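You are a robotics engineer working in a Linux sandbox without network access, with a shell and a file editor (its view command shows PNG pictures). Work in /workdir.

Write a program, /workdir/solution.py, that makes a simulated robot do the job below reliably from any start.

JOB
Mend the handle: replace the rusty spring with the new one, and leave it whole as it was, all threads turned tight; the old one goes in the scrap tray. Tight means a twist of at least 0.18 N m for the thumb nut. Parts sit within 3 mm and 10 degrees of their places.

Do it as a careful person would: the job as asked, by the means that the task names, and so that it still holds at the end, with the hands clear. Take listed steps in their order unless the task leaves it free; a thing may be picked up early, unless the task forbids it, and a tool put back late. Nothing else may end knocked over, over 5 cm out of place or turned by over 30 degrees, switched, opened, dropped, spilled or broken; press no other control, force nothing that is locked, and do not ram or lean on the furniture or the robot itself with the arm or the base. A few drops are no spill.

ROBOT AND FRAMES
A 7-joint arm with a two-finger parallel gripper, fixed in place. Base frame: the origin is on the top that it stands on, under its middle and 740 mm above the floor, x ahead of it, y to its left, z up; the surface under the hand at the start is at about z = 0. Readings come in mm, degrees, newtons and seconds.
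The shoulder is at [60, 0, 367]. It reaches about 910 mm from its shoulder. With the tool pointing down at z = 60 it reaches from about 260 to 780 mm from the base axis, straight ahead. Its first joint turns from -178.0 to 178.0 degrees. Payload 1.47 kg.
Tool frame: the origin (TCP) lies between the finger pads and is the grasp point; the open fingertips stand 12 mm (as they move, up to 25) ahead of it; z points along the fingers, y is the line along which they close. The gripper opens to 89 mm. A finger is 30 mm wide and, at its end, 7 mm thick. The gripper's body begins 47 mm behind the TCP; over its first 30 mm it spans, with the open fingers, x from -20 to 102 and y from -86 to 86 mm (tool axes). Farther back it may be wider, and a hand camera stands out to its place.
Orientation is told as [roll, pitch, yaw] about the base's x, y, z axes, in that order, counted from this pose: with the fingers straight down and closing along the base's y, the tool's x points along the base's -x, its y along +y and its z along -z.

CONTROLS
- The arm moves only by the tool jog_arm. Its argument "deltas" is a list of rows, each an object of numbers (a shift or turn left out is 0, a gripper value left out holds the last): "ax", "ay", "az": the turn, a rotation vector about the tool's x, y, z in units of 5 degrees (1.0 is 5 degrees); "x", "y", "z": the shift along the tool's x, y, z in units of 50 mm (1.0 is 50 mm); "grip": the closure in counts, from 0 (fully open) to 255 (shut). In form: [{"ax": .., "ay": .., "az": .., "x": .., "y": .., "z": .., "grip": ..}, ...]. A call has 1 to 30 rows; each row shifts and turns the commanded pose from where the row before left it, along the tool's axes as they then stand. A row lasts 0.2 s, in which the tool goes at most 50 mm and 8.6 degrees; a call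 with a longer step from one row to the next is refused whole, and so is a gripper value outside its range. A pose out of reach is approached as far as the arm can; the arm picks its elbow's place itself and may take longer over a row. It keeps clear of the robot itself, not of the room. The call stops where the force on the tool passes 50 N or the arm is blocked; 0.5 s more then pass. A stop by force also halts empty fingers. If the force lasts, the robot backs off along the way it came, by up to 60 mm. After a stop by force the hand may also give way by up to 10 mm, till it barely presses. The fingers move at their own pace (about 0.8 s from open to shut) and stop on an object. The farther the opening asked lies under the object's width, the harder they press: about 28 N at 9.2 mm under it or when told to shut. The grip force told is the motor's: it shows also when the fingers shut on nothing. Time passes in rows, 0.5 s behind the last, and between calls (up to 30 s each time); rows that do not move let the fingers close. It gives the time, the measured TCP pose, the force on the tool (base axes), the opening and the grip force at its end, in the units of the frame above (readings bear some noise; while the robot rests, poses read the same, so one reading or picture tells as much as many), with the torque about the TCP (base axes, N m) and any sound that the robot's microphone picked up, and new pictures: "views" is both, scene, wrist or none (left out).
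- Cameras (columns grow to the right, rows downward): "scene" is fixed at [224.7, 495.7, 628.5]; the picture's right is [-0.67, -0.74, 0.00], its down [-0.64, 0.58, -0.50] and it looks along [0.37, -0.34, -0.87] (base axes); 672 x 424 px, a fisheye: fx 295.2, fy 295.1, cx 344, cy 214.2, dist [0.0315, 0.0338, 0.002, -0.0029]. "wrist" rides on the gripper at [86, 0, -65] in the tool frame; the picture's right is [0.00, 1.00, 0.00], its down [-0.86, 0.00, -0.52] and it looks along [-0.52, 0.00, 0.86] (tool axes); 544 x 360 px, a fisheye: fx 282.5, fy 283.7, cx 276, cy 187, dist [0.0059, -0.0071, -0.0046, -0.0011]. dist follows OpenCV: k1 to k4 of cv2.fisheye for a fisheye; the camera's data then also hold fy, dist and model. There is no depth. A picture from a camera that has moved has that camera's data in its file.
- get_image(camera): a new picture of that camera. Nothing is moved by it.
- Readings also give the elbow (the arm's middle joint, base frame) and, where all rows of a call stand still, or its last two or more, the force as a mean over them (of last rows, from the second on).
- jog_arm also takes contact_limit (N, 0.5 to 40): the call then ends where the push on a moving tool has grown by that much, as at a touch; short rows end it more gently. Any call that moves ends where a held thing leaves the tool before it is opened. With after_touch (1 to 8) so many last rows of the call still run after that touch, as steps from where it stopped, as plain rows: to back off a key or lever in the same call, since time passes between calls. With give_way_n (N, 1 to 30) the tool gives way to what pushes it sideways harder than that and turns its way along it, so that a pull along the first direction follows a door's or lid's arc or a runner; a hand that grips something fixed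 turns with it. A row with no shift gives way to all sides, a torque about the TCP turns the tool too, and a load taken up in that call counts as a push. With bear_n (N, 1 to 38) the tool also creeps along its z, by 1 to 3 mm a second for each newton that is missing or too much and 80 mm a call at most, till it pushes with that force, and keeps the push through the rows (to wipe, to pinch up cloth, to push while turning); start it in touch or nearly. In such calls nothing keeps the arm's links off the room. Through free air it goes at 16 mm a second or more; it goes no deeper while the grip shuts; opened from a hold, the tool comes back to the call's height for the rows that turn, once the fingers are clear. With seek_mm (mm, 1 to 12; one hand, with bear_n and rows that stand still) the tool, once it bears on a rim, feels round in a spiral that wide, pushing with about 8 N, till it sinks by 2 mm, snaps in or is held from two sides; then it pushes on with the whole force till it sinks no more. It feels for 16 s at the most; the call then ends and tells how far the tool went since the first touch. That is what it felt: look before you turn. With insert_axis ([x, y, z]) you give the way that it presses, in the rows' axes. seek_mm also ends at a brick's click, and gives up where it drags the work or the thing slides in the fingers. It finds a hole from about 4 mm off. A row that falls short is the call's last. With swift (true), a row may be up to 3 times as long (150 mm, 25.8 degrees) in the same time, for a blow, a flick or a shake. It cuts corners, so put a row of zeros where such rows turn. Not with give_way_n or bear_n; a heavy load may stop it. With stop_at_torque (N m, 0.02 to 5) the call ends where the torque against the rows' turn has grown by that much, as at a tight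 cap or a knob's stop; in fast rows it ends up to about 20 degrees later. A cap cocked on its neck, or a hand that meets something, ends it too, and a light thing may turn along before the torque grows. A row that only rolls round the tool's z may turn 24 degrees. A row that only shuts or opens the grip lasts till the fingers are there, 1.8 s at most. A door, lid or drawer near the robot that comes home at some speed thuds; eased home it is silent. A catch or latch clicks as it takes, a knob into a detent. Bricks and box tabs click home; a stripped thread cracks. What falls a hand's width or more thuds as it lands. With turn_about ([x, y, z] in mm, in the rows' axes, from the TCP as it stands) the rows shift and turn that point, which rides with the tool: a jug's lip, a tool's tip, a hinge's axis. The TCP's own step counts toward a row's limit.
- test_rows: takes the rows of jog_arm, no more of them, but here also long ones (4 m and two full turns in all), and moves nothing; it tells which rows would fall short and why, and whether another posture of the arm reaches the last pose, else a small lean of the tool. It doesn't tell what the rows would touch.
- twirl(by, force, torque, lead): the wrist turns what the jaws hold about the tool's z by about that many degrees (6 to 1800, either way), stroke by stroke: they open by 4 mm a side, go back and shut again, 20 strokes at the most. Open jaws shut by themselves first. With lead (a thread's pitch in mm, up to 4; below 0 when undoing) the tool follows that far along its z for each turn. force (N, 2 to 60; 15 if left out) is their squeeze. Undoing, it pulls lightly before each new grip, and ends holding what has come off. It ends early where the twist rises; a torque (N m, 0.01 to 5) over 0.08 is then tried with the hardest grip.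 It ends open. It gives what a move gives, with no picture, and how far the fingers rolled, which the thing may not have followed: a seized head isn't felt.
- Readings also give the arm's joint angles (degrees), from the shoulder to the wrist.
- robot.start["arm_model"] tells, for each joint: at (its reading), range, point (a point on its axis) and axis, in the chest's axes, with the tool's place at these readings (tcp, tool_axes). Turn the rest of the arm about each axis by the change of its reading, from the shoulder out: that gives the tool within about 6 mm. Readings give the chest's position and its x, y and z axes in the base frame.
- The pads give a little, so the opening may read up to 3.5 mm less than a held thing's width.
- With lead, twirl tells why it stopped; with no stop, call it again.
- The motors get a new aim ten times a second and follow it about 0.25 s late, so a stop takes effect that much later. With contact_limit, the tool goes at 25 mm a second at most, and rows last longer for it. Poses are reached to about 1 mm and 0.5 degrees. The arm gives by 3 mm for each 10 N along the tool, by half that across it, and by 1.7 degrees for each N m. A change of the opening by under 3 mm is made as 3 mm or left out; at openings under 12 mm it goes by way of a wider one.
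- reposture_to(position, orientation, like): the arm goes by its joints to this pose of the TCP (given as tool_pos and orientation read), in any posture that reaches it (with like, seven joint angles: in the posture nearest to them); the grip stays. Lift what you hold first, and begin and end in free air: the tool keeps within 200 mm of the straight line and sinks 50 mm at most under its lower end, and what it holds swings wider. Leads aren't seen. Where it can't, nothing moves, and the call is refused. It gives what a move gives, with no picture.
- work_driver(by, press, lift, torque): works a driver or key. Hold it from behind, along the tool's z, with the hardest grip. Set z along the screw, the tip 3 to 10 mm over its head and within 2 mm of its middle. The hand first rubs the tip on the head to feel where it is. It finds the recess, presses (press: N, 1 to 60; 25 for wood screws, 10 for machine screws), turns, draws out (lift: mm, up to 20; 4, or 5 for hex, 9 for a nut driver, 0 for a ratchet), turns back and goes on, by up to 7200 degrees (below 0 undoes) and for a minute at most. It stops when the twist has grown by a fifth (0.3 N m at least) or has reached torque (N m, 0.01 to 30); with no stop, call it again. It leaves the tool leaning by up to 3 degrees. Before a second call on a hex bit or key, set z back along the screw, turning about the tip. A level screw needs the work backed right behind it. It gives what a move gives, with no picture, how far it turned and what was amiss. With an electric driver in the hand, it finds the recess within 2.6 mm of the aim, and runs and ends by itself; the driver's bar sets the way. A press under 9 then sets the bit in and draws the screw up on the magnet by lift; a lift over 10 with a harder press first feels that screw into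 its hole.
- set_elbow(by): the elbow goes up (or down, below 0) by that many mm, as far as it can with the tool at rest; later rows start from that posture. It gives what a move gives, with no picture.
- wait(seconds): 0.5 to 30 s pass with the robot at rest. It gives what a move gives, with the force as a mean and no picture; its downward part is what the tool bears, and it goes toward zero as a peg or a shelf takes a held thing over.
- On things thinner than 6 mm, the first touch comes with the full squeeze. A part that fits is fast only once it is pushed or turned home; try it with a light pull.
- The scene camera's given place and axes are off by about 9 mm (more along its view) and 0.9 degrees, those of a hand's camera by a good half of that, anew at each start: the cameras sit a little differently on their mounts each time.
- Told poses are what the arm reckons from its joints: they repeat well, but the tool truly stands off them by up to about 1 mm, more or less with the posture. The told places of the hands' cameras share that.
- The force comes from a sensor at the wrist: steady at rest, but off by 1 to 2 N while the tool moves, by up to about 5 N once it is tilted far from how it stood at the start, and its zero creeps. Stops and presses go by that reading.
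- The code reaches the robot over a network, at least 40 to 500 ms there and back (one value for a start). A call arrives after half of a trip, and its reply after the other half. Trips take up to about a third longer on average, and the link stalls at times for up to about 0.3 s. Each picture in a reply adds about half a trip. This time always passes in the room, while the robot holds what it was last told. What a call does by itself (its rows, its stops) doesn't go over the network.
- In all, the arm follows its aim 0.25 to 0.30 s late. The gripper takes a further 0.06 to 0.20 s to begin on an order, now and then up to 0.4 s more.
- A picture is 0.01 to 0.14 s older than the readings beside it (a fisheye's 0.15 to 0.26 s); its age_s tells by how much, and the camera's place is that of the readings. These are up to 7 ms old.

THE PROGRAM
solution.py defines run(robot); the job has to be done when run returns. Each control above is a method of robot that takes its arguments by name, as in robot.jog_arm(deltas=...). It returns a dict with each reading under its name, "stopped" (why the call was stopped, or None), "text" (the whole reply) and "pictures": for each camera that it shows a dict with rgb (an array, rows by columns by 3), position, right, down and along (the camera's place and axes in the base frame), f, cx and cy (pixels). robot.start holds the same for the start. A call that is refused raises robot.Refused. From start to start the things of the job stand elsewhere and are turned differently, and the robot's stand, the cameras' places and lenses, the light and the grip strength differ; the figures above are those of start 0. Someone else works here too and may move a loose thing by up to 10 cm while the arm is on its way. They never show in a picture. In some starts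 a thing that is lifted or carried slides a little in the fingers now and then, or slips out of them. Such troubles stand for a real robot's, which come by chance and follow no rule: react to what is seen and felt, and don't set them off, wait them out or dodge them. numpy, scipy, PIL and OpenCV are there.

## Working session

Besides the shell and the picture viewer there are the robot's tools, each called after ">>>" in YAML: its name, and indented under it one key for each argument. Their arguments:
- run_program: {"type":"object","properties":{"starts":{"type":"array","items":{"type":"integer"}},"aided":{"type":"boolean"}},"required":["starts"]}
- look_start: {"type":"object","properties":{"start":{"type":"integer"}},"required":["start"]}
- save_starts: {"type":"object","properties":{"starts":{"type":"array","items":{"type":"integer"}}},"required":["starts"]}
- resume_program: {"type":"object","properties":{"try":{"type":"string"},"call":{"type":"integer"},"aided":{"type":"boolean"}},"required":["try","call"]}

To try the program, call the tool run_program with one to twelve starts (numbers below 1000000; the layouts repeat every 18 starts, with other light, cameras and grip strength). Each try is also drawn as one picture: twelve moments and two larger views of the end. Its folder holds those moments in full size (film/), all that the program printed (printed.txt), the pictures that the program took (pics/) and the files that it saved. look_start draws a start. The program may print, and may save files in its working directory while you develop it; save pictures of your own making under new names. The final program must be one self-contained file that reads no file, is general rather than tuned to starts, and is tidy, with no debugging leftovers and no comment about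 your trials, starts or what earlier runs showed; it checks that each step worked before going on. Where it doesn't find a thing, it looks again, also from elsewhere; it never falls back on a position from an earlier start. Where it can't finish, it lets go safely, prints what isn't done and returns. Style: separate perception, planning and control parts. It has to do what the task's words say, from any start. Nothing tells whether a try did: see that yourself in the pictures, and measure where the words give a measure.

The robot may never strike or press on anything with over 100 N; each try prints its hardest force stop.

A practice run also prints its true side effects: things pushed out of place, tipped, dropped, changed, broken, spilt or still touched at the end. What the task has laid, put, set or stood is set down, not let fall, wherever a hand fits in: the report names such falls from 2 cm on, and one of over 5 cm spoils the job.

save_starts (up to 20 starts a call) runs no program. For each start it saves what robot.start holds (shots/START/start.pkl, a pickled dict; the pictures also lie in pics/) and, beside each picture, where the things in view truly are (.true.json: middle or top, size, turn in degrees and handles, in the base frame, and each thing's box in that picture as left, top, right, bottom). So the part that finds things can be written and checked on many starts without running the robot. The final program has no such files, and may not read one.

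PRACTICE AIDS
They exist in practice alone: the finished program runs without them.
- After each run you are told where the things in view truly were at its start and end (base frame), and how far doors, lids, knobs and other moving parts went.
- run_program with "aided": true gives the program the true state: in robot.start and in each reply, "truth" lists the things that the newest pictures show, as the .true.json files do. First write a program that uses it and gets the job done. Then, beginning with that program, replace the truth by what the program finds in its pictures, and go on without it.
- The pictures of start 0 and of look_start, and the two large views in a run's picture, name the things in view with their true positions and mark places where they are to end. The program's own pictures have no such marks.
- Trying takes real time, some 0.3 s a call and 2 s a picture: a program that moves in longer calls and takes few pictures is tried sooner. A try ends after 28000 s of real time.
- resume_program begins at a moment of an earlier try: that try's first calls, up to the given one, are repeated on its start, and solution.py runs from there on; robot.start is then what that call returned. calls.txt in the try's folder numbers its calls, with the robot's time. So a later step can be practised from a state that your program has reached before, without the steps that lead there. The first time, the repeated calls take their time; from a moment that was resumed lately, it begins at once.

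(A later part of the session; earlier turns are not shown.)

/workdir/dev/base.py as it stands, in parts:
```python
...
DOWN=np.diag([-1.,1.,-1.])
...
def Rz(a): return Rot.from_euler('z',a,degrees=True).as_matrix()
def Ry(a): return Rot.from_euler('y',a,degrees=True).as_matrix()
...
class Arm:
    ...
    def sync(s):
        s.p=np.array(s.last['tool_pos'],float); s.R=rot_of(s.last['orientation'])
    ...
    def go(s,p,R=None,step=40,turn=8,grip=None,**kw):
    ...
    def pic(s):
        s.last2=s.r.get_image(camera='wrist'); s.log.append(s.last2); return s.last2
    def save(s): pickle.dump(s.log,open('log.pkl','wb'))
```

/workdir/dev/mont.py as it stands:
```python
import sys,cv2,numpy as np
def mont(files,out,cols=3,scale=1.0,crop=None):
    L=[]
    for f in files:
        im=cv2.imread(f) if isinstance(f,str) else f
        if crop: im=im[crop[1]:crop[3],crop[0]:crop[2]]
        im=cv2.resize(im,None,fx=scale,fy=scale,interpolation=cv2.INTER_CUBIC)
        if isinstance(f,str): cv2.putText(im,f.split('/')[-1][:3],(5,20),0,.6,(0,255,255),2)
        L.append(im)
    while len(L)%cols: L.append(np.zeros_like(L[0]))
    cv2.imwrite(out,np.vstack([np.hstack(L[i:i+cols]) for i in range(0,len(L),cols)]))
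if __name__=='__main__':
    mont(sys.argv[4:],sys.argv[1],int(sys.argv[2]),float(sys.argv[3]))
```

View /workdir/pics/m1.png

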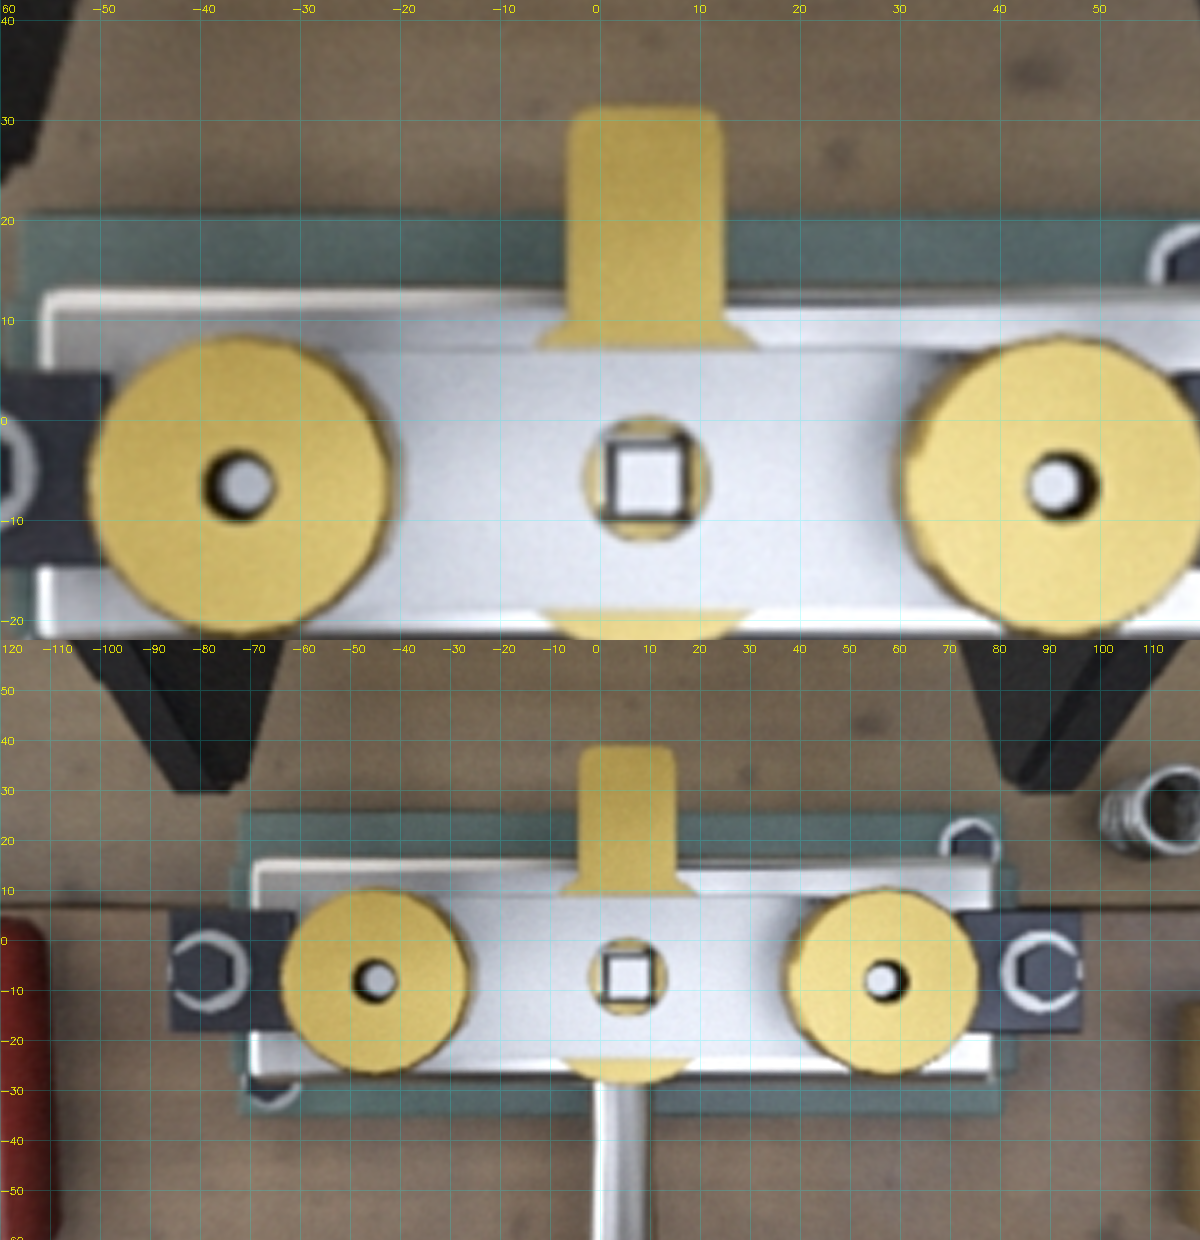

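```bash
cd /workdir; cat dev/base.py > solution.py; cat >> solution.py <<'E'
def short(r): return ' | '.join(l for l in r['text'].split('\n') if not l.startswith(('chest','elbow','truth')))
def run(robot):
    a=Arm(robot)
    T={t['name']:t for t in robot.start['truth']}
    b=T['bridge plate']; O=np.array([b['centre'][0],b['centre'][1],0.]); yaw=b['yaw']; A=Rz(yaw)
    W=lambda u,v,z:O+A@np.array([u,v,z])
    R=A@Rz(90)@DOWN
    a.go(W(-100,-130,200),R)
    for g in (0,100,130,150,170,180,200,255):
        a.go(W(-100,-130,32),R)
        r=robot.jog_arm(deltas=[dict(grip=g),{},{}]); print(g,short(r))
        r=a.go(W(-100,-130,5),R,step=2,contact_limit=3); print(short(r))
        r=robot.wait(seconds=.5); print(short(r))
    a.go(W(-100,-130,170),R,grip=120)
    a.go(W(-36,0,170),R)
    a.go(W(-36,0,122),R,views='wrist')
    for i in range(3):
        r=robot.twirl(by=-1800,lead=-1,force=20); print(r['text']); print({k:v for k,v in r.items() if k not in('text','truth')}); a.pic()
        if r['finger_gap']<28: break
    a.last=r; a.sync()
    a.go(a.p+[0,0,15],step=5,views='wrist')
    a.go(a.p+[0,0,25],views='wrist')
    a.save()
E
```

```text
(no output)
```

>>> run_program:
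  starts: [2]
  aided: true

```text
start 2: the program ran to its end; ended at 239 s after 44 calls; force stops 0; side effects: hd nut0 is still touched; picture: runs/004_start2/film.png
truly, at the start (base frame, mm): new spring middle [322.0, 250.0, 8.0], turned -151.0 degrees; latch tongue middle [293.0, 390.0, 87.0], turned -90.0 degrees; bridge plate middle [283.0, 390.0, 92.0], turned -90.0 degrees; thumb nut middle [283.0, 426.0, 102.0], turned -90.0 degrees; thumb nut middle [283.0, 354.0, 102.0], turned -90.0 degrees; handle scrap top [248.0, 595.0, 4.0], turned -87.0 degrees; handle leaflet middle [530.0, 475.0, 133.0], turned -81.0 degrees
truly, at the end (base frame, mm): new spring middle [322.0, 250.0, 8.0], turned -151.0 degrees; latch tongue middle [293.0, 390.0, 87.0], turned -90.0 degrees; bridge plate middle [283.0, 390.0, 92.0], turned -90.0 degrees; thumb nut middle [283.0, 426.0, 152.0], turned -9.0 degrees; thumb nut middle [283.0, 354.0, 102.0], turned -90.0 degrees; handle scrap top [248.0, 595.0, 4.0], turned -87.0 degrees; scrap tray middle [248.0, 595.0, 12.0], turned -87.0 degrees; handle leaflet middle [530.0, 475.0, 133.0], turned -81.0 degrees
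, 0.03, -0.01], 'finger_gap': 40.7, 'grasp_force': 0.0, 'joint angles': [12.0, 34.4, 51.1, 123.4, -41.4, 41.8, -169.9], 'elbow': [240.0, 80.1, 590.0], 'chest position': [0.0, 0.0, 367.0], 'chest axes': [[1.0, 0.0, 0.0], [0.0, 1.0, 0.0], [0.0, 0.0, 1.0]], 'fingers rolled': -801.0, 'strokes': 6, 'pictures': {}}
time_s: 193.2
tool_pos: [282.3, 426.3, 126.0]
orientation: [-0.7, 0.0, 81.3]
contact_force: [0.0, 0.1, 0.2]
mean force: [0.02, 0.09, 0.14]
wrist_torque: [-0.01, 0.01, 0.0]
finger_gap: 40.7
grasp_force: 0.1
joint angles: [7.7, 37.6, 56.3, 123.2, -47.7, 44.4, -165.7]
elbow: [254.0, 70.0, 581.0]
chest position: [0.0, 0.0, 367.0]
chest axes: [[1.0, 0.0, 0.0], [0.0, 1.0, 0.0], [0.0, 0.0, 1.0]]
fingers rolled: -900.0
strokes: 6
{'stopped': None, 'time_s': 193.2, 'tool_pos': [282.3, 426.3, 126.0], 'orientation': [-0.7, 0.0, 81.3], 'contact_force': [0.0, 0.1, 0.2], 'mean force': [0.02, 0.09, 0.14], 'wrist_torque': [-0.01, 0.01, 0.0], 'finger_gap': 40.7, 'grasp_force': 0.1, 'joint angles': [7.7, 37.6, 56.3, 123.2, -47.7, 44.4, -165.7], 'elbow': [254.0, 70.0, 581.0], 'chest position': [0.0, 0.0, 367.0], 'chest axes': [[1.0, 0.0, 0.0], [0.0, 1.0, 0.0], [0.0, 0.0, 1.0]], 'fingers rolled': -900.0, 'strokes': 6, 'pictures': {}}
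time_s: 237.0
tool_pos: [282.4, 426.2, 132.2]
orientation: [-0.2, -0.2, 80.8]
contact_force: [0.1, -0.2, -0.5]
wrist_torque: [0.04, 0.02, 0.0]
finger_gap: 27.0
grasp_force: 28.2
joint angles: [5.6, 38.0, 58.6, 123.2, -47.6, 45.5, -165.6]
elbow: [257.0, 63.9, 581.2]
chest position: [0.0, 0.0, 367.0]
chest axes: [[1.0, 0.0, 0.0], [0.0, 1.0, 0.0], [0.0, 0.0, 1.0]]
fingers rolled: -540.0
strokes: 4
stopped: it has come off its thread and is still held
{'stopped': 'it has come off its thread and is still held', 'time_s': 237.0, 'tool_pos': [282.4, 426.2, 132.2], 'orientation': [-0.2, -0.2, 80.8], 'contact_force': [0.1, -0.2, -0.5], 'wrist_torque': [0.04, 0.02, 0.0], 'finger_gap': 27.0, 'grasp_force': 28.2, 'joint angles': [5.6, 38.0, 58.6, 123.2, -47.6, 45.5, -165.6], 'elbow': [257.0, 63.9, 581.2], 'chest position': [0.0, 0.0, 367.0], 'chest axes': [[1.0, 0.0, 0.0], [0.0, 1.0, 0.0], [0.0, 0.0, 1.0]], 'fingers rolled': -540.0, 'strokes': 4, 'pictures': {}}
go [282.4 426.2 147.2] [-0.2 -0.2 80.8] -> [282.2, 426.2, 147.6] [-0.2, -0.2, 80.8] [3.9, 36.4, 61.0, 123.3, -45.4, 46.9, -166.9] [0.1, -0.5, -0.2]
go [282.4 426.2 172.2] [-0.2 -0.2 80.8] -> [283.2, 426.1, 172.4] [-0.1, -0.2, 80.8] [0.9, 34.0, 65.0, 122.9, -42.0, 49.4, -169.0] [0.2, -0.5, -0.1]
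```

```bash
cd /workdir; grep -v "^{" runs/004_start2/printed.txt | cut -c1-330 | sed 's/| joint angles.*\]//; s/orientation: [^|]*| //' | head -58; F=(runs/004_start2/pics/*wrist.png); python3 dev/mont.py pics/m1.png 3 1.1 ${F[@]:1:6}
```

```text
go [153. 490. 200.] [0. 0. 0.] -> [154.0, 490.1, 201.0] [0.0, 0.0, 0.0] [58.2, 16.2, 21.8, 120.0, -8.4, 45.2, -94.9] [-0.3, -0.1, 0.0]
go [153. 490.  32.] [0. 0. 0.] -> [153.6, 489.5, 32.3] [-0.1, 0.0, 0.1] [65.2, 38.8, 12.6, 119.3, -19.8, 23.9, -86.8] [0.0, 0.1, -0.1]
0 time_s: 6.6 | tool_pos: [153.1, 490.9, 33.0] | contact_force: [0.0, 0.0, 0.0] | mean force: [-0.04, 0.07, 0.0] | wrist_torque: [0.01, 0.0, -0.01] | finger_gap: 88.9 | grasp_force: 0.2  | joints allow a turn about the tool's z of: [220.0
STOP stopped in row 13: the force on the tool changed by as much as was asked; the commanded pose now lies on the row's line, as far along as the tool got
time_s: 9.7 | tool_pos: [153.7, 490.8, 12.3] | contact_force: [0.1, 0.0, 0.4] | wrist_torque: [0.01, 0.0, 0.01] | finger_gap: 88.9 | grasp_force: 0.1  | stopped in row 13: the f
time_s: 10.8 | tool_pos: [153.7, 490.6, 12.3] | contact_force: [-0.1, -0.1, 0.3] | mean force: [-0.06, 0.0, 0.28] | wrist_torque: [0.02, -0.02, 0.02] | finger_gap: 88.9 | grasp_force: 0.2 
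go [153. 490.  32.] [0. 0. 0.] -> [153.0, 489.5, 32.0] [0.0, 0.0, 0.1] [65.0, 38.9, 12.9, 119.3, -20.3, 23.8, -86.4] [-0.1, 0.1, -0.1]
100 time_s: 13.7 | tool_pos: [153.0, 489.7, 32.1] | contact_force: [-0.2, 0.0, -0.1] | mean force: [-0.18, 0.0, -0.11] | wrist_torque: [0.0, -0.02, 0.0] | finger_gap: 54.0 | grasp_force: 0.2  | joints allow a turn about the tool's z of: [
STOP stopped in row 7: the force on the tool changed by as much as was asked; the commanded pose now lies on the row's line, as far along as the tool got
time_s: 15.6 | tool_pos: [152.6, 490.1, 22.2] | contact_force: [-0.2, 0.1, 0.4] | wrist_torque: [-0.01, -0.04, 0.0] | finger_gap: 54.0 | grasp_force: 0.0  | stopped in row 7: th
time_s: 16.7 | tool_pos: [152.5, 490.1, 22.2] | contact_force: [-0.2, -0.1, 0.2] | mean force: [-0.21, -0.02, 0.23] | wrist_torque: [0.01, -0.04, 0.0] | finger_gap: 54.0 | grasp_force: 0.1 
go [153. 490.  32.] [0. 0. 0.] -> [153.2, 489.2, 31.9] [0.0, 0.0, 0.0] [64.7, 39.0, 13.0, 119.3, -20.5, 23.8, -86.2] [-0.3, 0.1, 0.1]
130 time_s: 19.4 | tool_pos: [152.6, 489.8, 32.2] | contact_force: [0.0, 0.0, 0.0] | mean force: [-0.12, 0.01, -0.01] | wrist_torque: [0.01, -0.01, 0.0] | finger_gap: 44.1 | grasp_force: 0.0  | joints allow a turn about the tool's z of: 
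STOP stopped in row 7: the force on the tool changed by as much as was asked; the commanded pose now lies on the row's line, as far along as the tool got
time_s: 21.3 | tool_pos: [153.1, 490.0, 23.8] | contact_force: [-0.2, 0.0, 0.5] | wrist_torque: [-0.02, -0.05, -0.01] | finger_gap: 44.1 | grasp_force: 0.1  | stopped in row 7:
time_s: 22.4 | tool_pos: [153.0, 489.9, 23.8] | contact_force: [-0.2, 0.1, 0.2] | mean force: [-0.11, 0.09, 0.19] | wrist_torque: [-0.01, -0.05, -0.01] | finger_gap: 44.1 | grasp_force: 0.0 
go [153. 490.  32.] [0. 0. 0.] -> [152.7, 488.8, 31.7] [-0.1, 0.0, -0.2] [64.7, 38.9, 13.1, 119.4, -20.7, 23.8, -85.8] [-0.1, -0.1, -0.2]
150 time_s: 24.6 | tool_pos: [152.7, 488.9, 31.8] | contact_force: [-0.2, 0.0, -0.3] | mean force: [-0.2, -0.11, -0.3] | wrist_torque: [0.01, -0.03, 0.0] | finger_gap: 36.9 | grasp_force: 0.0  | joints allow a turn about the tool's z of:
STOP stopped in row 6: the force on the tool changed by as much as was asked; the commanded pose now lies on the row's line, as far along as the tool got
time_s: 26.5 | tool_pos: [152.8, 490.5, 24.5] | contact_force: [-0.3, -0.2, 0.3] | wrist_torque: [0.01, -0.05, 0.0] | finger_gap: 36.9 | grasp_force: 0.0  | stopped in row 6: t
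time_s: 27.6 | tool_pos: [152.2, 489.5, 24.4] | contact_force: [-0.2, 0.0, 0.0] | mean force: [-0.22, -0.04, 0.06] | wrist_torque: [0.01, -0.04, 0.0] | finger_gap: 36.9 | grasp_force: 0.0 
go [153. 490.  32.] [0. 0. 0.] -> [152.6, 489.2, 31.9] [-0.1, 0.0, 0.3] [64.4, 39.0, 13.3, 119.3, -21.0, 23.9, -86.1] [-0.1, 0.2, -0.1]
170 time_s: 29.9 | tool_pos: [152.8, 489.4, 32.0] | contact_force: [-0.3, 0.0, -0.2] | mean force: [-0.2, -0.1, -0.17] | wrist_torque: [0.0, -0.05, -0.01] | finger_gap: 30.0 | grasp_force: 0.1  | joints allow a turn about the tool's z of
STOP stopped in row 6: the force on the tool changed by as much as was asked; the commanded pose now lies on the row's line, as far along as the tool got
time_s: 31.6 | tool_pos: [153.0, 489.6, 25.0] | contact_force: [-0.3, 0.0, 0.2] | wrist_torque: [0.01, -0.04, 0.0] | finger_gap: 30.0 | grasp_force: 0.0  | stopped in row 6: the
time_s: 32.7 | tool_pos: [153.0, 489.6, 25.0] | contact_force: [-0.2, -0.1, 0.3] | mean force: [-0.3, -0.07, 0.25] | wrist_torque: [0.03, -0.04, 0.0] | finger_gap: 30.0 | grasp_force: 0.1 
go [153. 490.  32.] [0. 0. 0.] -> [152.7, 488.5, 31.7] [-0.1, 0.0, -0.2] [64.4, 39.0, 13.3, 119.4, -21.0, 23.9, -85.5] [-0.2, 0.0, 0.0]
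180 time_s: 34.7 | tool_pos: [152.9, 489.3, 31.8] | contact_force: [-0.2, -0.2, -0.2] | mean force: [-0.15, -0.09, -0.11] | wrist_torque: [0.02, -0.03, 0.0] | finger_gap: 25.8 | grasp_force: 0.1  | joints allow a turn about the tool's z
STOP stopped in row 6: the force on the tool changed by as much as was asked; the commanded pose now lies on the row's line, as far along as the tool got
time_s: 36.5 | tool_pos: [152.9, 489.9, 25.1] | contact_force: [-0.3, -0.2, 0.3] | wrist_torque: [0.0, -0.04, 0.01] | finger_gap: 25.8 | grasp_force: 0.0  | stopped in row 6: 
time_s: 37.6 | tool_pos: [153.0, 489.9, 25.1] | contact_force: [-0.3, -0.1, 0.1] | mean force: [-0.24, -0.17, 0.22] | wrist_torque: [0.0, -0.03, 0.01] | finger_gap: 25.8 | grasp_force: 0.0 
go [153. 490.  32.] [0. 0. 0.] -> [152.8, 489.0, 31.6] [0.0, 0.0, 0.2] [64.2, 39.0, 13.5, 119.4, -21.4, 23.9, -85.7] [-0.1, -0.1, 0.0]
200 time_s: 39.8 | tool_pos: [153.0, 489.3, 31.9] | contact_force: [-0.3, 0.1, -0.1] | mean force: [-0.24, 0.0, -0.06] | wrist_torque: [-0.01, -0.05, 0.0] | finger_gap: 18.6 | grasp_force: 0.0  | joints allow a turn about the tool's z of:
STOP stopped in row 6: the force on the tool changed by as much as was asked; the commanded pose now lies on the row's line, as far along as the tool got
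time_s: 41.6 | tool_pos: [153.0, 489.7, 25.3] | contact_force: [-0.3, -0.4, 0.6] | wrist_torque: [0.05, -0.04, 0.0] | finger_gap: 18.6 | grasp_force: 0.1  | stopped in row 6: th
time_s: 42.7 | tool_pos: [153.0, 489.7, 25.3] | contact_force: [-0.1, -0.3, 0.4] | mean force: [-0.17, -0.19, 0.41] | wrist_torque: [0.05, -0.03, 0.01] | finger_gap: 18.6 | grasp_force: 0.0 
go [153. 490.  32.] [0. 0. 0.] -> [153.1, 489.8, 31.4] [0.0, 0.0, -0.3] [64.2, 39.2, 13.6, 119.2, -21.4, 24.0, -85.2] [-0.1, -0.1, -0.2]
255 time_s: 45.1 | tool_pos: [153.1, 489.8, 31.4] | contact_force: [-0.2, -0.1, -0.2] | mean force: [-0.24, -0.1, -0.13] | wrist_torque: [0.01, -0.04, 0.0] | finger_gap: 0.0 | grasp_force: 22.8  | joints allow a turn about the tool's z o
STOP stopped in row 6: the force on the tool changed by as much as was asked; the commanded pose now lies on the row's line, as far along as the tool got
time_s: 47.0 | tool_pos: [153.3, 489.8, 24.2] | contact_force: [-0.3, -0.3, 0.3] | wrist_torque: [0.04, -0.04, 0.01] | finger_gap: 0.0 | grasp_force: 21.9  | stopped in row 6: 
time_s: 48.1 | tool_pos: [153.3, 489.8, 24.2] | contact_force: [-0.2, 0.0, 0.2] | mean force: [-0.27, -0.02, 0.12] | wrist_torque: [0.01, -0.04, 0.01] | finger_gap: 0.0 | grasp_force: 22.6 
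go [153. 490. 170.] [0. 0. 0.] -> [152.4, 488.4, 169.7] [-0.1, -0.1, 0.0] [56.1, 20.0, 23.9, 121.4, -12.3, 41.0, -91.9] [-0.2, -0.1, -0.2]
go [283. 426. 170.] [0. 0. 0.] -> [282.8, 426.0, 170.1] [-0.1, 0.0, 0.0] [41.6, 16.8, 21.1, 125.3, -9.5, 39.4, -110.8] [-0.5, -0.1, -0.1]
go [283. 426. 122.] [0. 0. 0.] -> [282.4, 426.0, 121.4] [0.1, 0.0, 0.0] [45.0, 23.1, 17.1, 126.1, -12.4, 32.3, -108.7] [-0.5, -0.3, 0.2]
time_s: 119.9
tool_pos: [282.6, 425.9, 124.3]
orientation: [0.1, 0.4, 81.1]
contact_force: [0.2, 0.0, 0.1]
mean force: [0.25, 0.01, 0.22]
wrist_torque: [0.0, 0.03, -0.01]
finger_gap: 40.7
grasp_force: 0.0
joint angles: [12.0, 34.4, 51.1, 123.4, -41.4, 41.8, -169.9]
elbow: [240.0, 80.1, 590.0]
chest position: [0.0, 0.0, 367.0]
chest axes: [[1.0, 0.0, 0.0], [0.0, 1.0, 0.0], [0.0, 0.0, 1.0]]
fingers rolled: -801.0
strokes: 6
```

View /workdir/pics/m1.png

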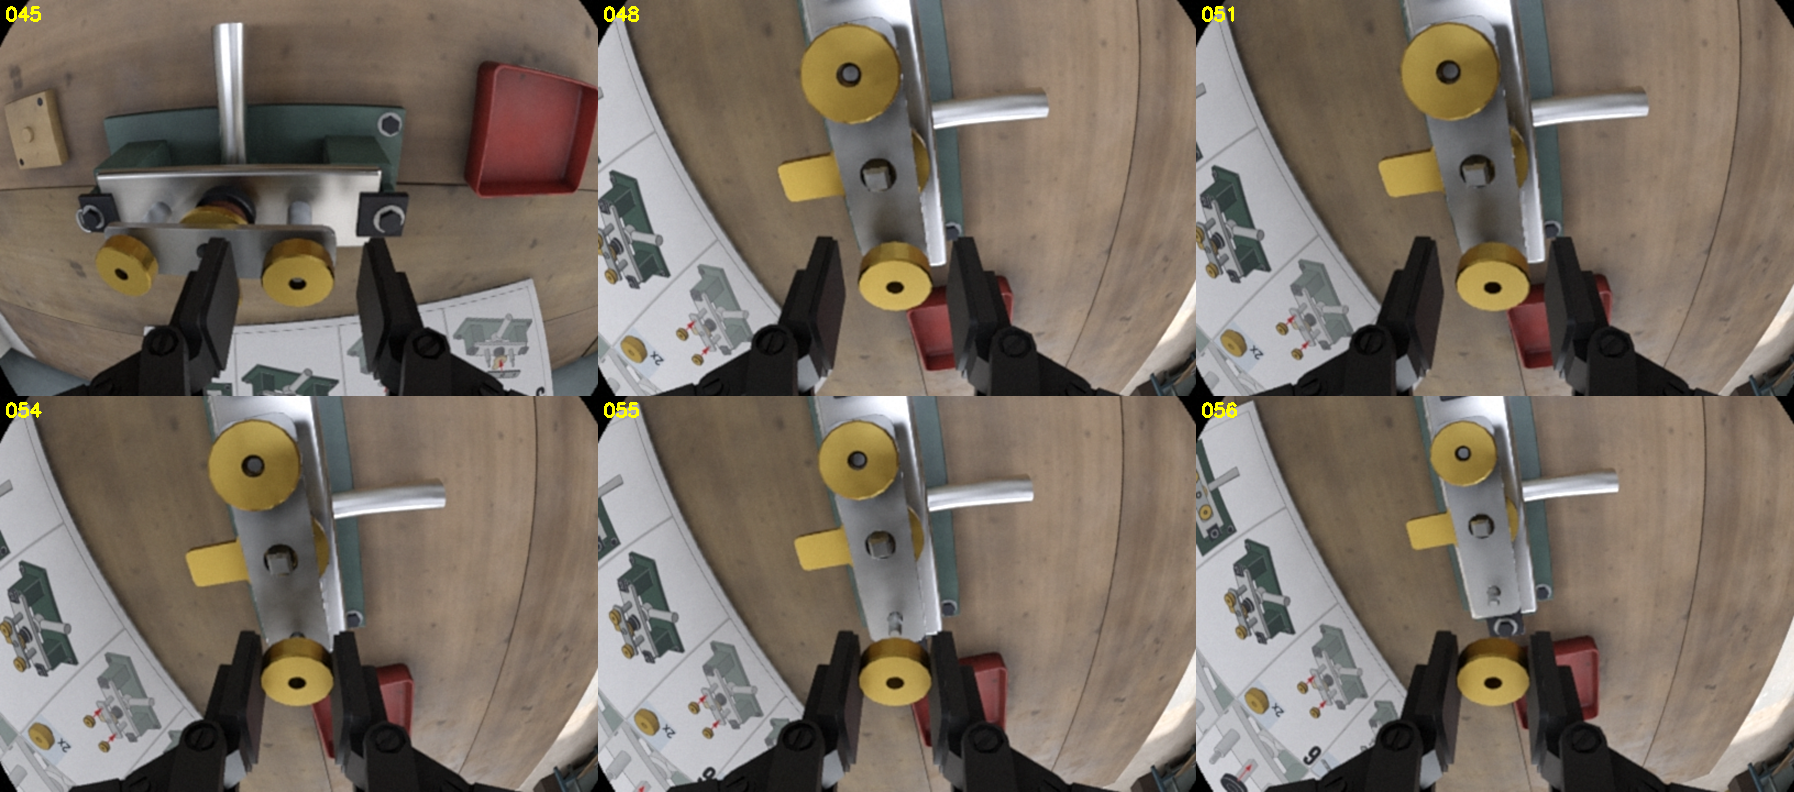

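```bash
cd /workdir; cat dev/base.py > solution.py; cat >> solution.py <<'E'
def run(robot):
    a=Arm(robot)
    T={t['name']:t for t in robot.start['truth']}
    b=T['bridge plate']; O=np.array([b['centre'][0],b['centre'][1],0.]); yaw=b['yaw']; A=Rz(yaw)
    W=lambda u,v,z:O+A@np.array([u,v,z])
    R=A@Rz(0)@DOWN
    tgt=W(0,0,150)
    a.go(tgt,R)
    pr=lambda t,r:print(t,np.round(np.array(r['tool_pos'])-tgt,1),r['orientation'],r['joint angles'],r['contact_force'])
    for i in range(5): pr('zero',robot.jog_arm(deltas=[{}]))
    for i in range(2): pr('wait',robot.wait(seconds=1))
    for i in range(3): r=robot.jog_arm(deltas=[{},{},{}]); pr('zero3',r)
    print(r['text'])
    for i in range(8):
        d=R.T@(tgt-np.array(r['tool_pos']))/50
        r=robot.jog_arm(deltas=[dict(x=d[0],y=d[1],z=d[2])]); pr('corr',r)
    for i in range(8):
        r=robot.jog_arm(deltas=[dict(x=.2/50)]); pr('x.2',r)
    for i in range(8):
        r=robot.jog_arm(deltas=[dict(z=2/50)]); pr('z2',r)
    for i in range(4):
        r=robot.jog_arm(deltas=[dict(z=-2/50)]*2,contact_limit=5); pr('z-4 cl',r)
    a.last=r; a.sync()
    a.go(W(0,0,300))
    c=robot.start['pictures']['scene']
    # hand in front of the scene camera
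    P=np.array([200,480,420.])
    for yw,g in ((0,0),(0,150),(-45,150),(-90,150),(-90,0),(-180,150)):
        r=a.go(P,Rz(yw)@DOWN,grip=g); r=robot.jog_arm(deltas=[{},{}],views='scene'); a.log.append(r)
    a.go(P+[0,0,-30],Rz(-90)@DOWN)
    for yw,g in ((-90,150),):
        r=a.go(np.array([230,500,400.]),Rz(yw)@Ry(40)@DOWN,grip=g); r=robot.jog_arm(deltas=[{},{}],views='scene'); a.log.append(r)
    a.save()
E
```

```text
(no output)
```

>>> run_program:
  starts: [2]
  aided: true

```text
start 2: the program ran to its end; ended at 65 s after 55 calls; force stops 0; side effects: none; picture: runs/005_start2/film.png
truly, at the start (base frame, mm): new spring middle [322.0, 250.0, 8.0], turned -151.0 degrees; latch tongue middle [293.0, 390.0, 87.0], turned -90.0 degrees; bridge plate middle [283.0, 390.0, 92.0], turned -90.0 degrees; thumb nut middle [283.0, 426.0, 102.0], turned -90.0 degrees; thumb nut middle [283.0, 354.0, 102.0], turned -90.0 degrees; handle scrap top [248.0, 595.0, 4.0], turned -87.0 degrees; handle leaflet middle [530.0, 475.0, 133.0], turned -81.0 degrees
truly, at the end (base frame, mm): new spring middle [322.0, 250.0, 8.0], turned -151.0 degrees; latch tongue middle [293.0, 390.0, 87.0], turned -90.0 degrees; bridge plate middle [283.0, 390.0, 92.0], turned -90.0 degrees; thumb nut middle [283.0, 426.0, 102.0], turned -90.0 degrees; thumb nut middle [283.0, 354.0, 102.0], turned -90.0 degrees; handle scrap top [248.0, 595.0, 4.0], turned -87.0 degrees; scrap tray middle [248.0, 595.0, 12.0], turned -87.0 degrees; handle leaflet middle [530.0, 475.0, 133.0], turned -81.0 degrees
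] [-0.1, 0.0, -90.1] [45.0, 14.5, 15.0, 132.5, -6.6, 33.7, -24.8] [-0.1, 0.0, 0.1]
z2 [ 0.5  1.4 -3.4] [-0.1, 0.0, -90.1] [45.0, 14.8, 15.0, 132.6, -6.8, 33.4, -24.7] [0.0, -0.1, 0.0]
z2 [ 0.6  1.4 -5.4] [-0.1, 0.0, -90.1] [45.0, 15.1, 14.9, 132.6, -7.0, 33.0, -24.6] [0.0, -0.1, -0.1]
z2 [ 0.6  1.2 -7.7] [-0.1, 0.0, -90.1] [45.1, 15.4, 14.8, 132.7, -7.1, 32.7, -24.5] [-0.4, 0.3, 0.3]
z2 [  0.4   1.3 -10.3] [-0.1, 0.0, -90.1] [45.1, 15.8, 14.8, 132.7, -7.3, 32.3, -24.3] [-0.2, 0.2, 0.1]
z2 [  0.4   1.5 -11.1] [-0.1, 0.0, -90.1] [45.2, 15.9, 14.7, 132.7, -7.4, 32.2, -24.3] [-0.1, 0.1, 0.2]
z2 [  0.5   1.4 -13.2] [-0.1, 0.0, -90.1] [45.2, 16.2, 14.6, 132.7, -7.6, 31.9, -24.1] [-0.2, 0.0, 0.2]
z2 [  0.5   1.4 -15.2] [-0.1, 0.0, -90.1] [45.3, 16.5, 14.6, 132.7, -7.7, 31.6, -24.0] [-0.2, 0.0, 0.0]
z-4 cl [  0.8   2.2 -11.7] [-0.1, 0.0, -90.1] [45.2, 16.1, 14.7, 132.5, -7.5, 32.1, -24.2] [-0.3, 0.0, -0.2]
z-4 cl [ 0.7  2.  -7. ] [-0.1, 0.0, -90.1] [45.0, 15.4, 14.9, 132.5, -7.2, 32.8, -24.4] [-0.2, 0.0, -0.3]
z-4 cl [ 0.6  1.9 -3.8] [-0.1, 0.0, -90.1] [44.9, 14.9, 15.1, 132.5, -6.9, 33.3, -24.6] [-0.2, -0.1, -0.1]
z-4 cl [0.5 2.1 0.9] [-0.1, 0.0, -90.1] [44.8, 14.2, 15.3, 132.4, -6.5, 34.0, -24.8] [-0.2, -0.1, -0.2]
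go [283. 390. 300.] [ -0.1   0.  -90.1] -> [282.1, 388.9, 300.0] [0.0, 0.1, -90.2] [42.6, -2.5, 17.4, 124.3, 1.0, 58.1, -30.3] [-0.5, -0.1, -0.1]
go [200. 480. 420.] [0. 0. 0.] -> [199.2, 479.4, 419.7] [0.2, 0.0, 0.0] [49.6, 4.1, 25.2, 97.4, -1.7, 78.7, -104.9] [-0.1, 0.0, -0.4]
go [200. 480. 420.] [0. 0. 0.] -> [199.2, 479.2, 419.6] [0.2, 0.0, 0.0] [49.6, 4.0, 25.2, 97.5, -1.7, 78.7, -104.9] [0.0, -0.1, 0.2]
go [200. 480. 420.] [  0.   0. -45.] -> [199.0, 479.3, 419.4] [0.3, -0.1, -45.1] [50.5, 4.0, 24.4, 97.4, -1.9, 78.7, -59.6] [-0.3, -0.1, -0.1]
go [200. 480. 420.] [  0.   0. -90.] -> [199.2, 479.3, 419.3] [0.3, -0.1, -89.7] [51.4, 4.1, 23.5, 97.3, -2.0, 78.9, -15.0] [-0.3, -0.2, 0.0]
go [200. 480. 420.] [  0.   0. -90.] -> [199.2, 479.1, 419.7] [0.3, 0.0, -90.0] [51.4, 4.1, 23.6, 97.3, -2.0, 78.9, -14.8] [-0.2, 0.0, -0.1]
go [200. 480. 420.] [   0.    0. -180.] -> [198.8, 479.3, 419.8] [0.0, 0.3, -179.9] [53.1, 4.0, 21.8, 97.3, -1.8, 78.8, 75.1] [-0.3, -0.2, 0.0]
go [200. 480. 390.] [  0.   0. -90.] -> [199.0, 479.2, 390.0] [0.1, 0.0, -89.8] [49.5, 4.2, 25.3, 102.1, -2.0, 74.1, -14.9] [-0.1, -0.1, 0.3]
go [230. 500. 400.] [  0.  40. -90.] -> [229.4, 498.8, 399.2] [-0.1, 40.2, -90.0] [57.9, -12.7, 10.8, 133.1, 38.1, 25.9, -50.5] [-1.0, -1.0, 0.8]
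```

```bash
cd /workdir; head -44 runs/005_start2/printed.txt | cut -c1-200; F=(runs/005_start2/pics/*scene.png); python3 dev/mont.py pics/m1.png 3 1 ${F[@]:1:7}
```

```text
go [283. 390. 150.] [  0.   0. -90.] -> [283.4, 390.5, 150.2] [-0.1, 0.0, -90.3] [45.0, 14.1, 15.0, 132.7, -6.4, 33.9, -24.8] [0.2, -0.2, 0.0]
zero [0.1 0.2 0.3] [-0.1, 0.0, -90.1] [44.9, 14.0, 15.1, 132.8, -6.4, 33.8, -25.0] [-0.1, 0.1, 0.0]
zero [0.2 0.2 0.3] [-0.1, 0.0, -90.1] [44.9, 14.0, 15.1, 132.8, -6.4, 33.8, -25.0] [0.0, 0.0, 0.0]
zero [0.2 0.2 0.3] [-0.1, 0.0, -90.1] [44.9, 14.0, 15.1, 132.8, -6.4, 33.8, -25.0] [-0.1, -0.1, 0.1]
zero [0.2 0.2 0.3] [-0.1, 0.0, -90.1] [44.9, 14.0, 15.1, 132.8, -6.4, 33.8, -25.0] [0.0, -0.1, 0.1]
zero [0.2 0.2 0.3] [-0.1, 0.0, -90.1] [44.9, 14.0, 15.1, 132.8, -6.4, 33.8, -25.0] [0.0, 0.0, 0.1]
wait [0.2 0.2 0.3] [-0.1, 0.0, -90.1] [44.9, 14.0, 15.1, 132.8, -6.4, 33.8, -25.0] [0.0, 0.0, 0.0]
wait [0.2 0.2 0.3] [-0.1, 0.0, -90.1] [44.9, 14.0, 15.1, 132.8, -6.4, 33.8, -25.0] [0.0, 0.0, 0.0]
zero3 [0.2 0.2 0.3] [-0.1, 0.0, -90.1] [44.9, 14.0, 15.1, 132.8, -6.4, 33.8, -25.0] [0.0, 0.1, 0.0]
zero3 [0.2 0.2 0.3] [-0.1, 0.0, -90.1] [44.9, 14.0, 15.1, 132.8, -6.4, 33.8, -25.0] [-0.1, 0.0, 0.0]
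zero3 [0.2 0.2 0.3] [-0.1, 0.0, -90.1] [44.9, 14.0, 15.1, 132.8, -6.4, 33.8, -25.0] [-0.2, 0.0, -0.1]
time_s: 14.1
tool_pos: [283.2, 390.2, 150.3]
orientation: [-0.1, 0.0, -90.1]
contact_force: [-0.2, 0.0, -0.1]
mean force: [-0.09, -0.01, -0.05]
wrist_torque: [0.01, -0.03, 0.0]
finger_gap: 88.9
grasp_force: 0.1
joint angles: [44.9, 14.0, 15.1, 132.8, -6.4, 33.8, -25.0]
elbow: [135.9, 95.1, 639.0]
joints allow a turn about the tool's z of: [210.0, -190.0]
chest position: [0.0, 0.0, 367.0]
chest axes: [[1.0, 0.0, 0.0], [0.0, 1.0, 0.0], [0.0, 0.0, 1.0]]
corr [0.2 0.2 0.3] [-0.1, 0.0, -90.1] [44.9, 14.0, 15.1, 132.8, -6.4, 33.8, -25.0] [-0.1, -0.1, -0.1]
corr [ 0.1  0.2 -0.9] [-0.1, 0.0, -90.1] [44.9, 14.2, 15.0, 132.8, -6.5, 33.7, -24.9] [-0.3, 0.0, 0.0]
corr [0.1 0.1 0.4] [-0.1, 0.0, -90.1] [44.9, 14.0, 15.1, 132.8, -6.4, 33.8, -25.0] [-0.1, 0.1, -0.1]
corr [0.1 0.  0.2] [-0.1, 0.0, -90.1] [44.9, 14.1, 15.1, 132.8, -6.4, 33.8, -25.0] [-0.1, 0.1, -0.1]
corr [0.1 0.1 0.3] [-0.1, 0.0, -90.1] [44.9, 14.0, 15.1, 132.8, -6.4, 33.8, -25.0] [-0.2, 0.0, -0.1]
corr [-1.2 -0.6  0.2] [-0.1, 0.0, -90.1] [44.9, 13.9, 15.1, 133.1, -6.4, 33.7, -24.9] [-0.1, 0.1, -0.1]
corr [ 0.1  0.1 -1.1] [-0.1, 0.0, -90.1] [44.9, 14.2, 15.1, 132.8, -6.5, 33.6, -24.9] [0.0, 0.1, -0.1]
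corr [0.2 0.3 0.3] [-0.1, 0.0, -90.1] [44.9, 14.0, 15.1, 132.8, -6.4, 33.8, -25.0] [-0.3, 0.2, -0.2]
x.2 [0.1 0.3 0.1] [-0.1, 0.0, -90.1] [44.9, 14.1, 15.1, 132.8, -6.4, 33.8, -25.0] [-0.2, 0.1, 0.0]
x.2 [0.1 0.3 0.2] [-0.1, 0.0, -90.1] [44.9, 14.1, 15.1, 132.8, -6.4, 33.8, -25.0] [-0.3, 0.2, -0.1]
x.2 [0.2 1.2 1.2] [-0.1, 0.0, -90.1] [44.9, 14.1, 15.1, 132.6, -6.4, 34.0, -25.0] [-0.2, 0.0, -0.3]
x.2 [0.2 1.1 1.1] [-0.1, 0.0, -90.1] [44.9, 14.1, 15.1, 132.6, -6.4, 34.0, -25.0] [-0.2, -0.1, -0.2]
x.2 [0.2 1.1 1.1] [-0.1, 0.0, -90.1] [44.9, 14.1, 15.1, 132.6, -6.4, 34.0, -25.0] [-0.3, -0.1, -0.3]
x.2 [0.2 1.1 1.1] [-0.1, 0.0, -90.1] [44.9, 14.1, 15.1, 132.6, -6.4, 34.0, -25.0] [-0.2, -0.2, -0.3]
x.2 [0.2 1.1 1.1] [-0.1, 0.0, -90.1] [44.9, 14.1, 15.1, 132.6, -6.4, 34.0, -25.0] [-0.2, -0.1, -0.3]
x.2 [0.2 1.1 1.1] [-0.1, 0.0, -90.1] [44.9, 14.1, 15.1, 132.6, -6.4, 34.0, -25.0] [-0.1, -0.2, -0.3]
z2 [ 0.6  1.4 -1.5] [-0.1, 0.0, -90.1] [45.0, 14.5, 15.0, 132.5, -6.6, 33.7, -24.8] [-0.1, 0.0, 0.1]
z2 [ 0.5  1.4 -3.4] [-0.1, 0.0, -90.1] [45.0, 14.8, 15.0, 132.6, -6.8, 33.4, -24.7] [0.0, -0.1, 0.0]
z2 [ 0.6  1.4 -5.4] [-0.1, 0.0, -90.1] [45.0, 15.1, 14.9, 132.6, -7.0, 33.0, -24.6] [0.0, -0.1, -0.1]
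z2 [ 0.6  1.2 -7.7] [-0.1, 0.0, -90.1] [45.1, 15.4, 14.8, 132.7, -7.1, 32.7, -24.5] [-0.4, 0.3, 0.3]
```

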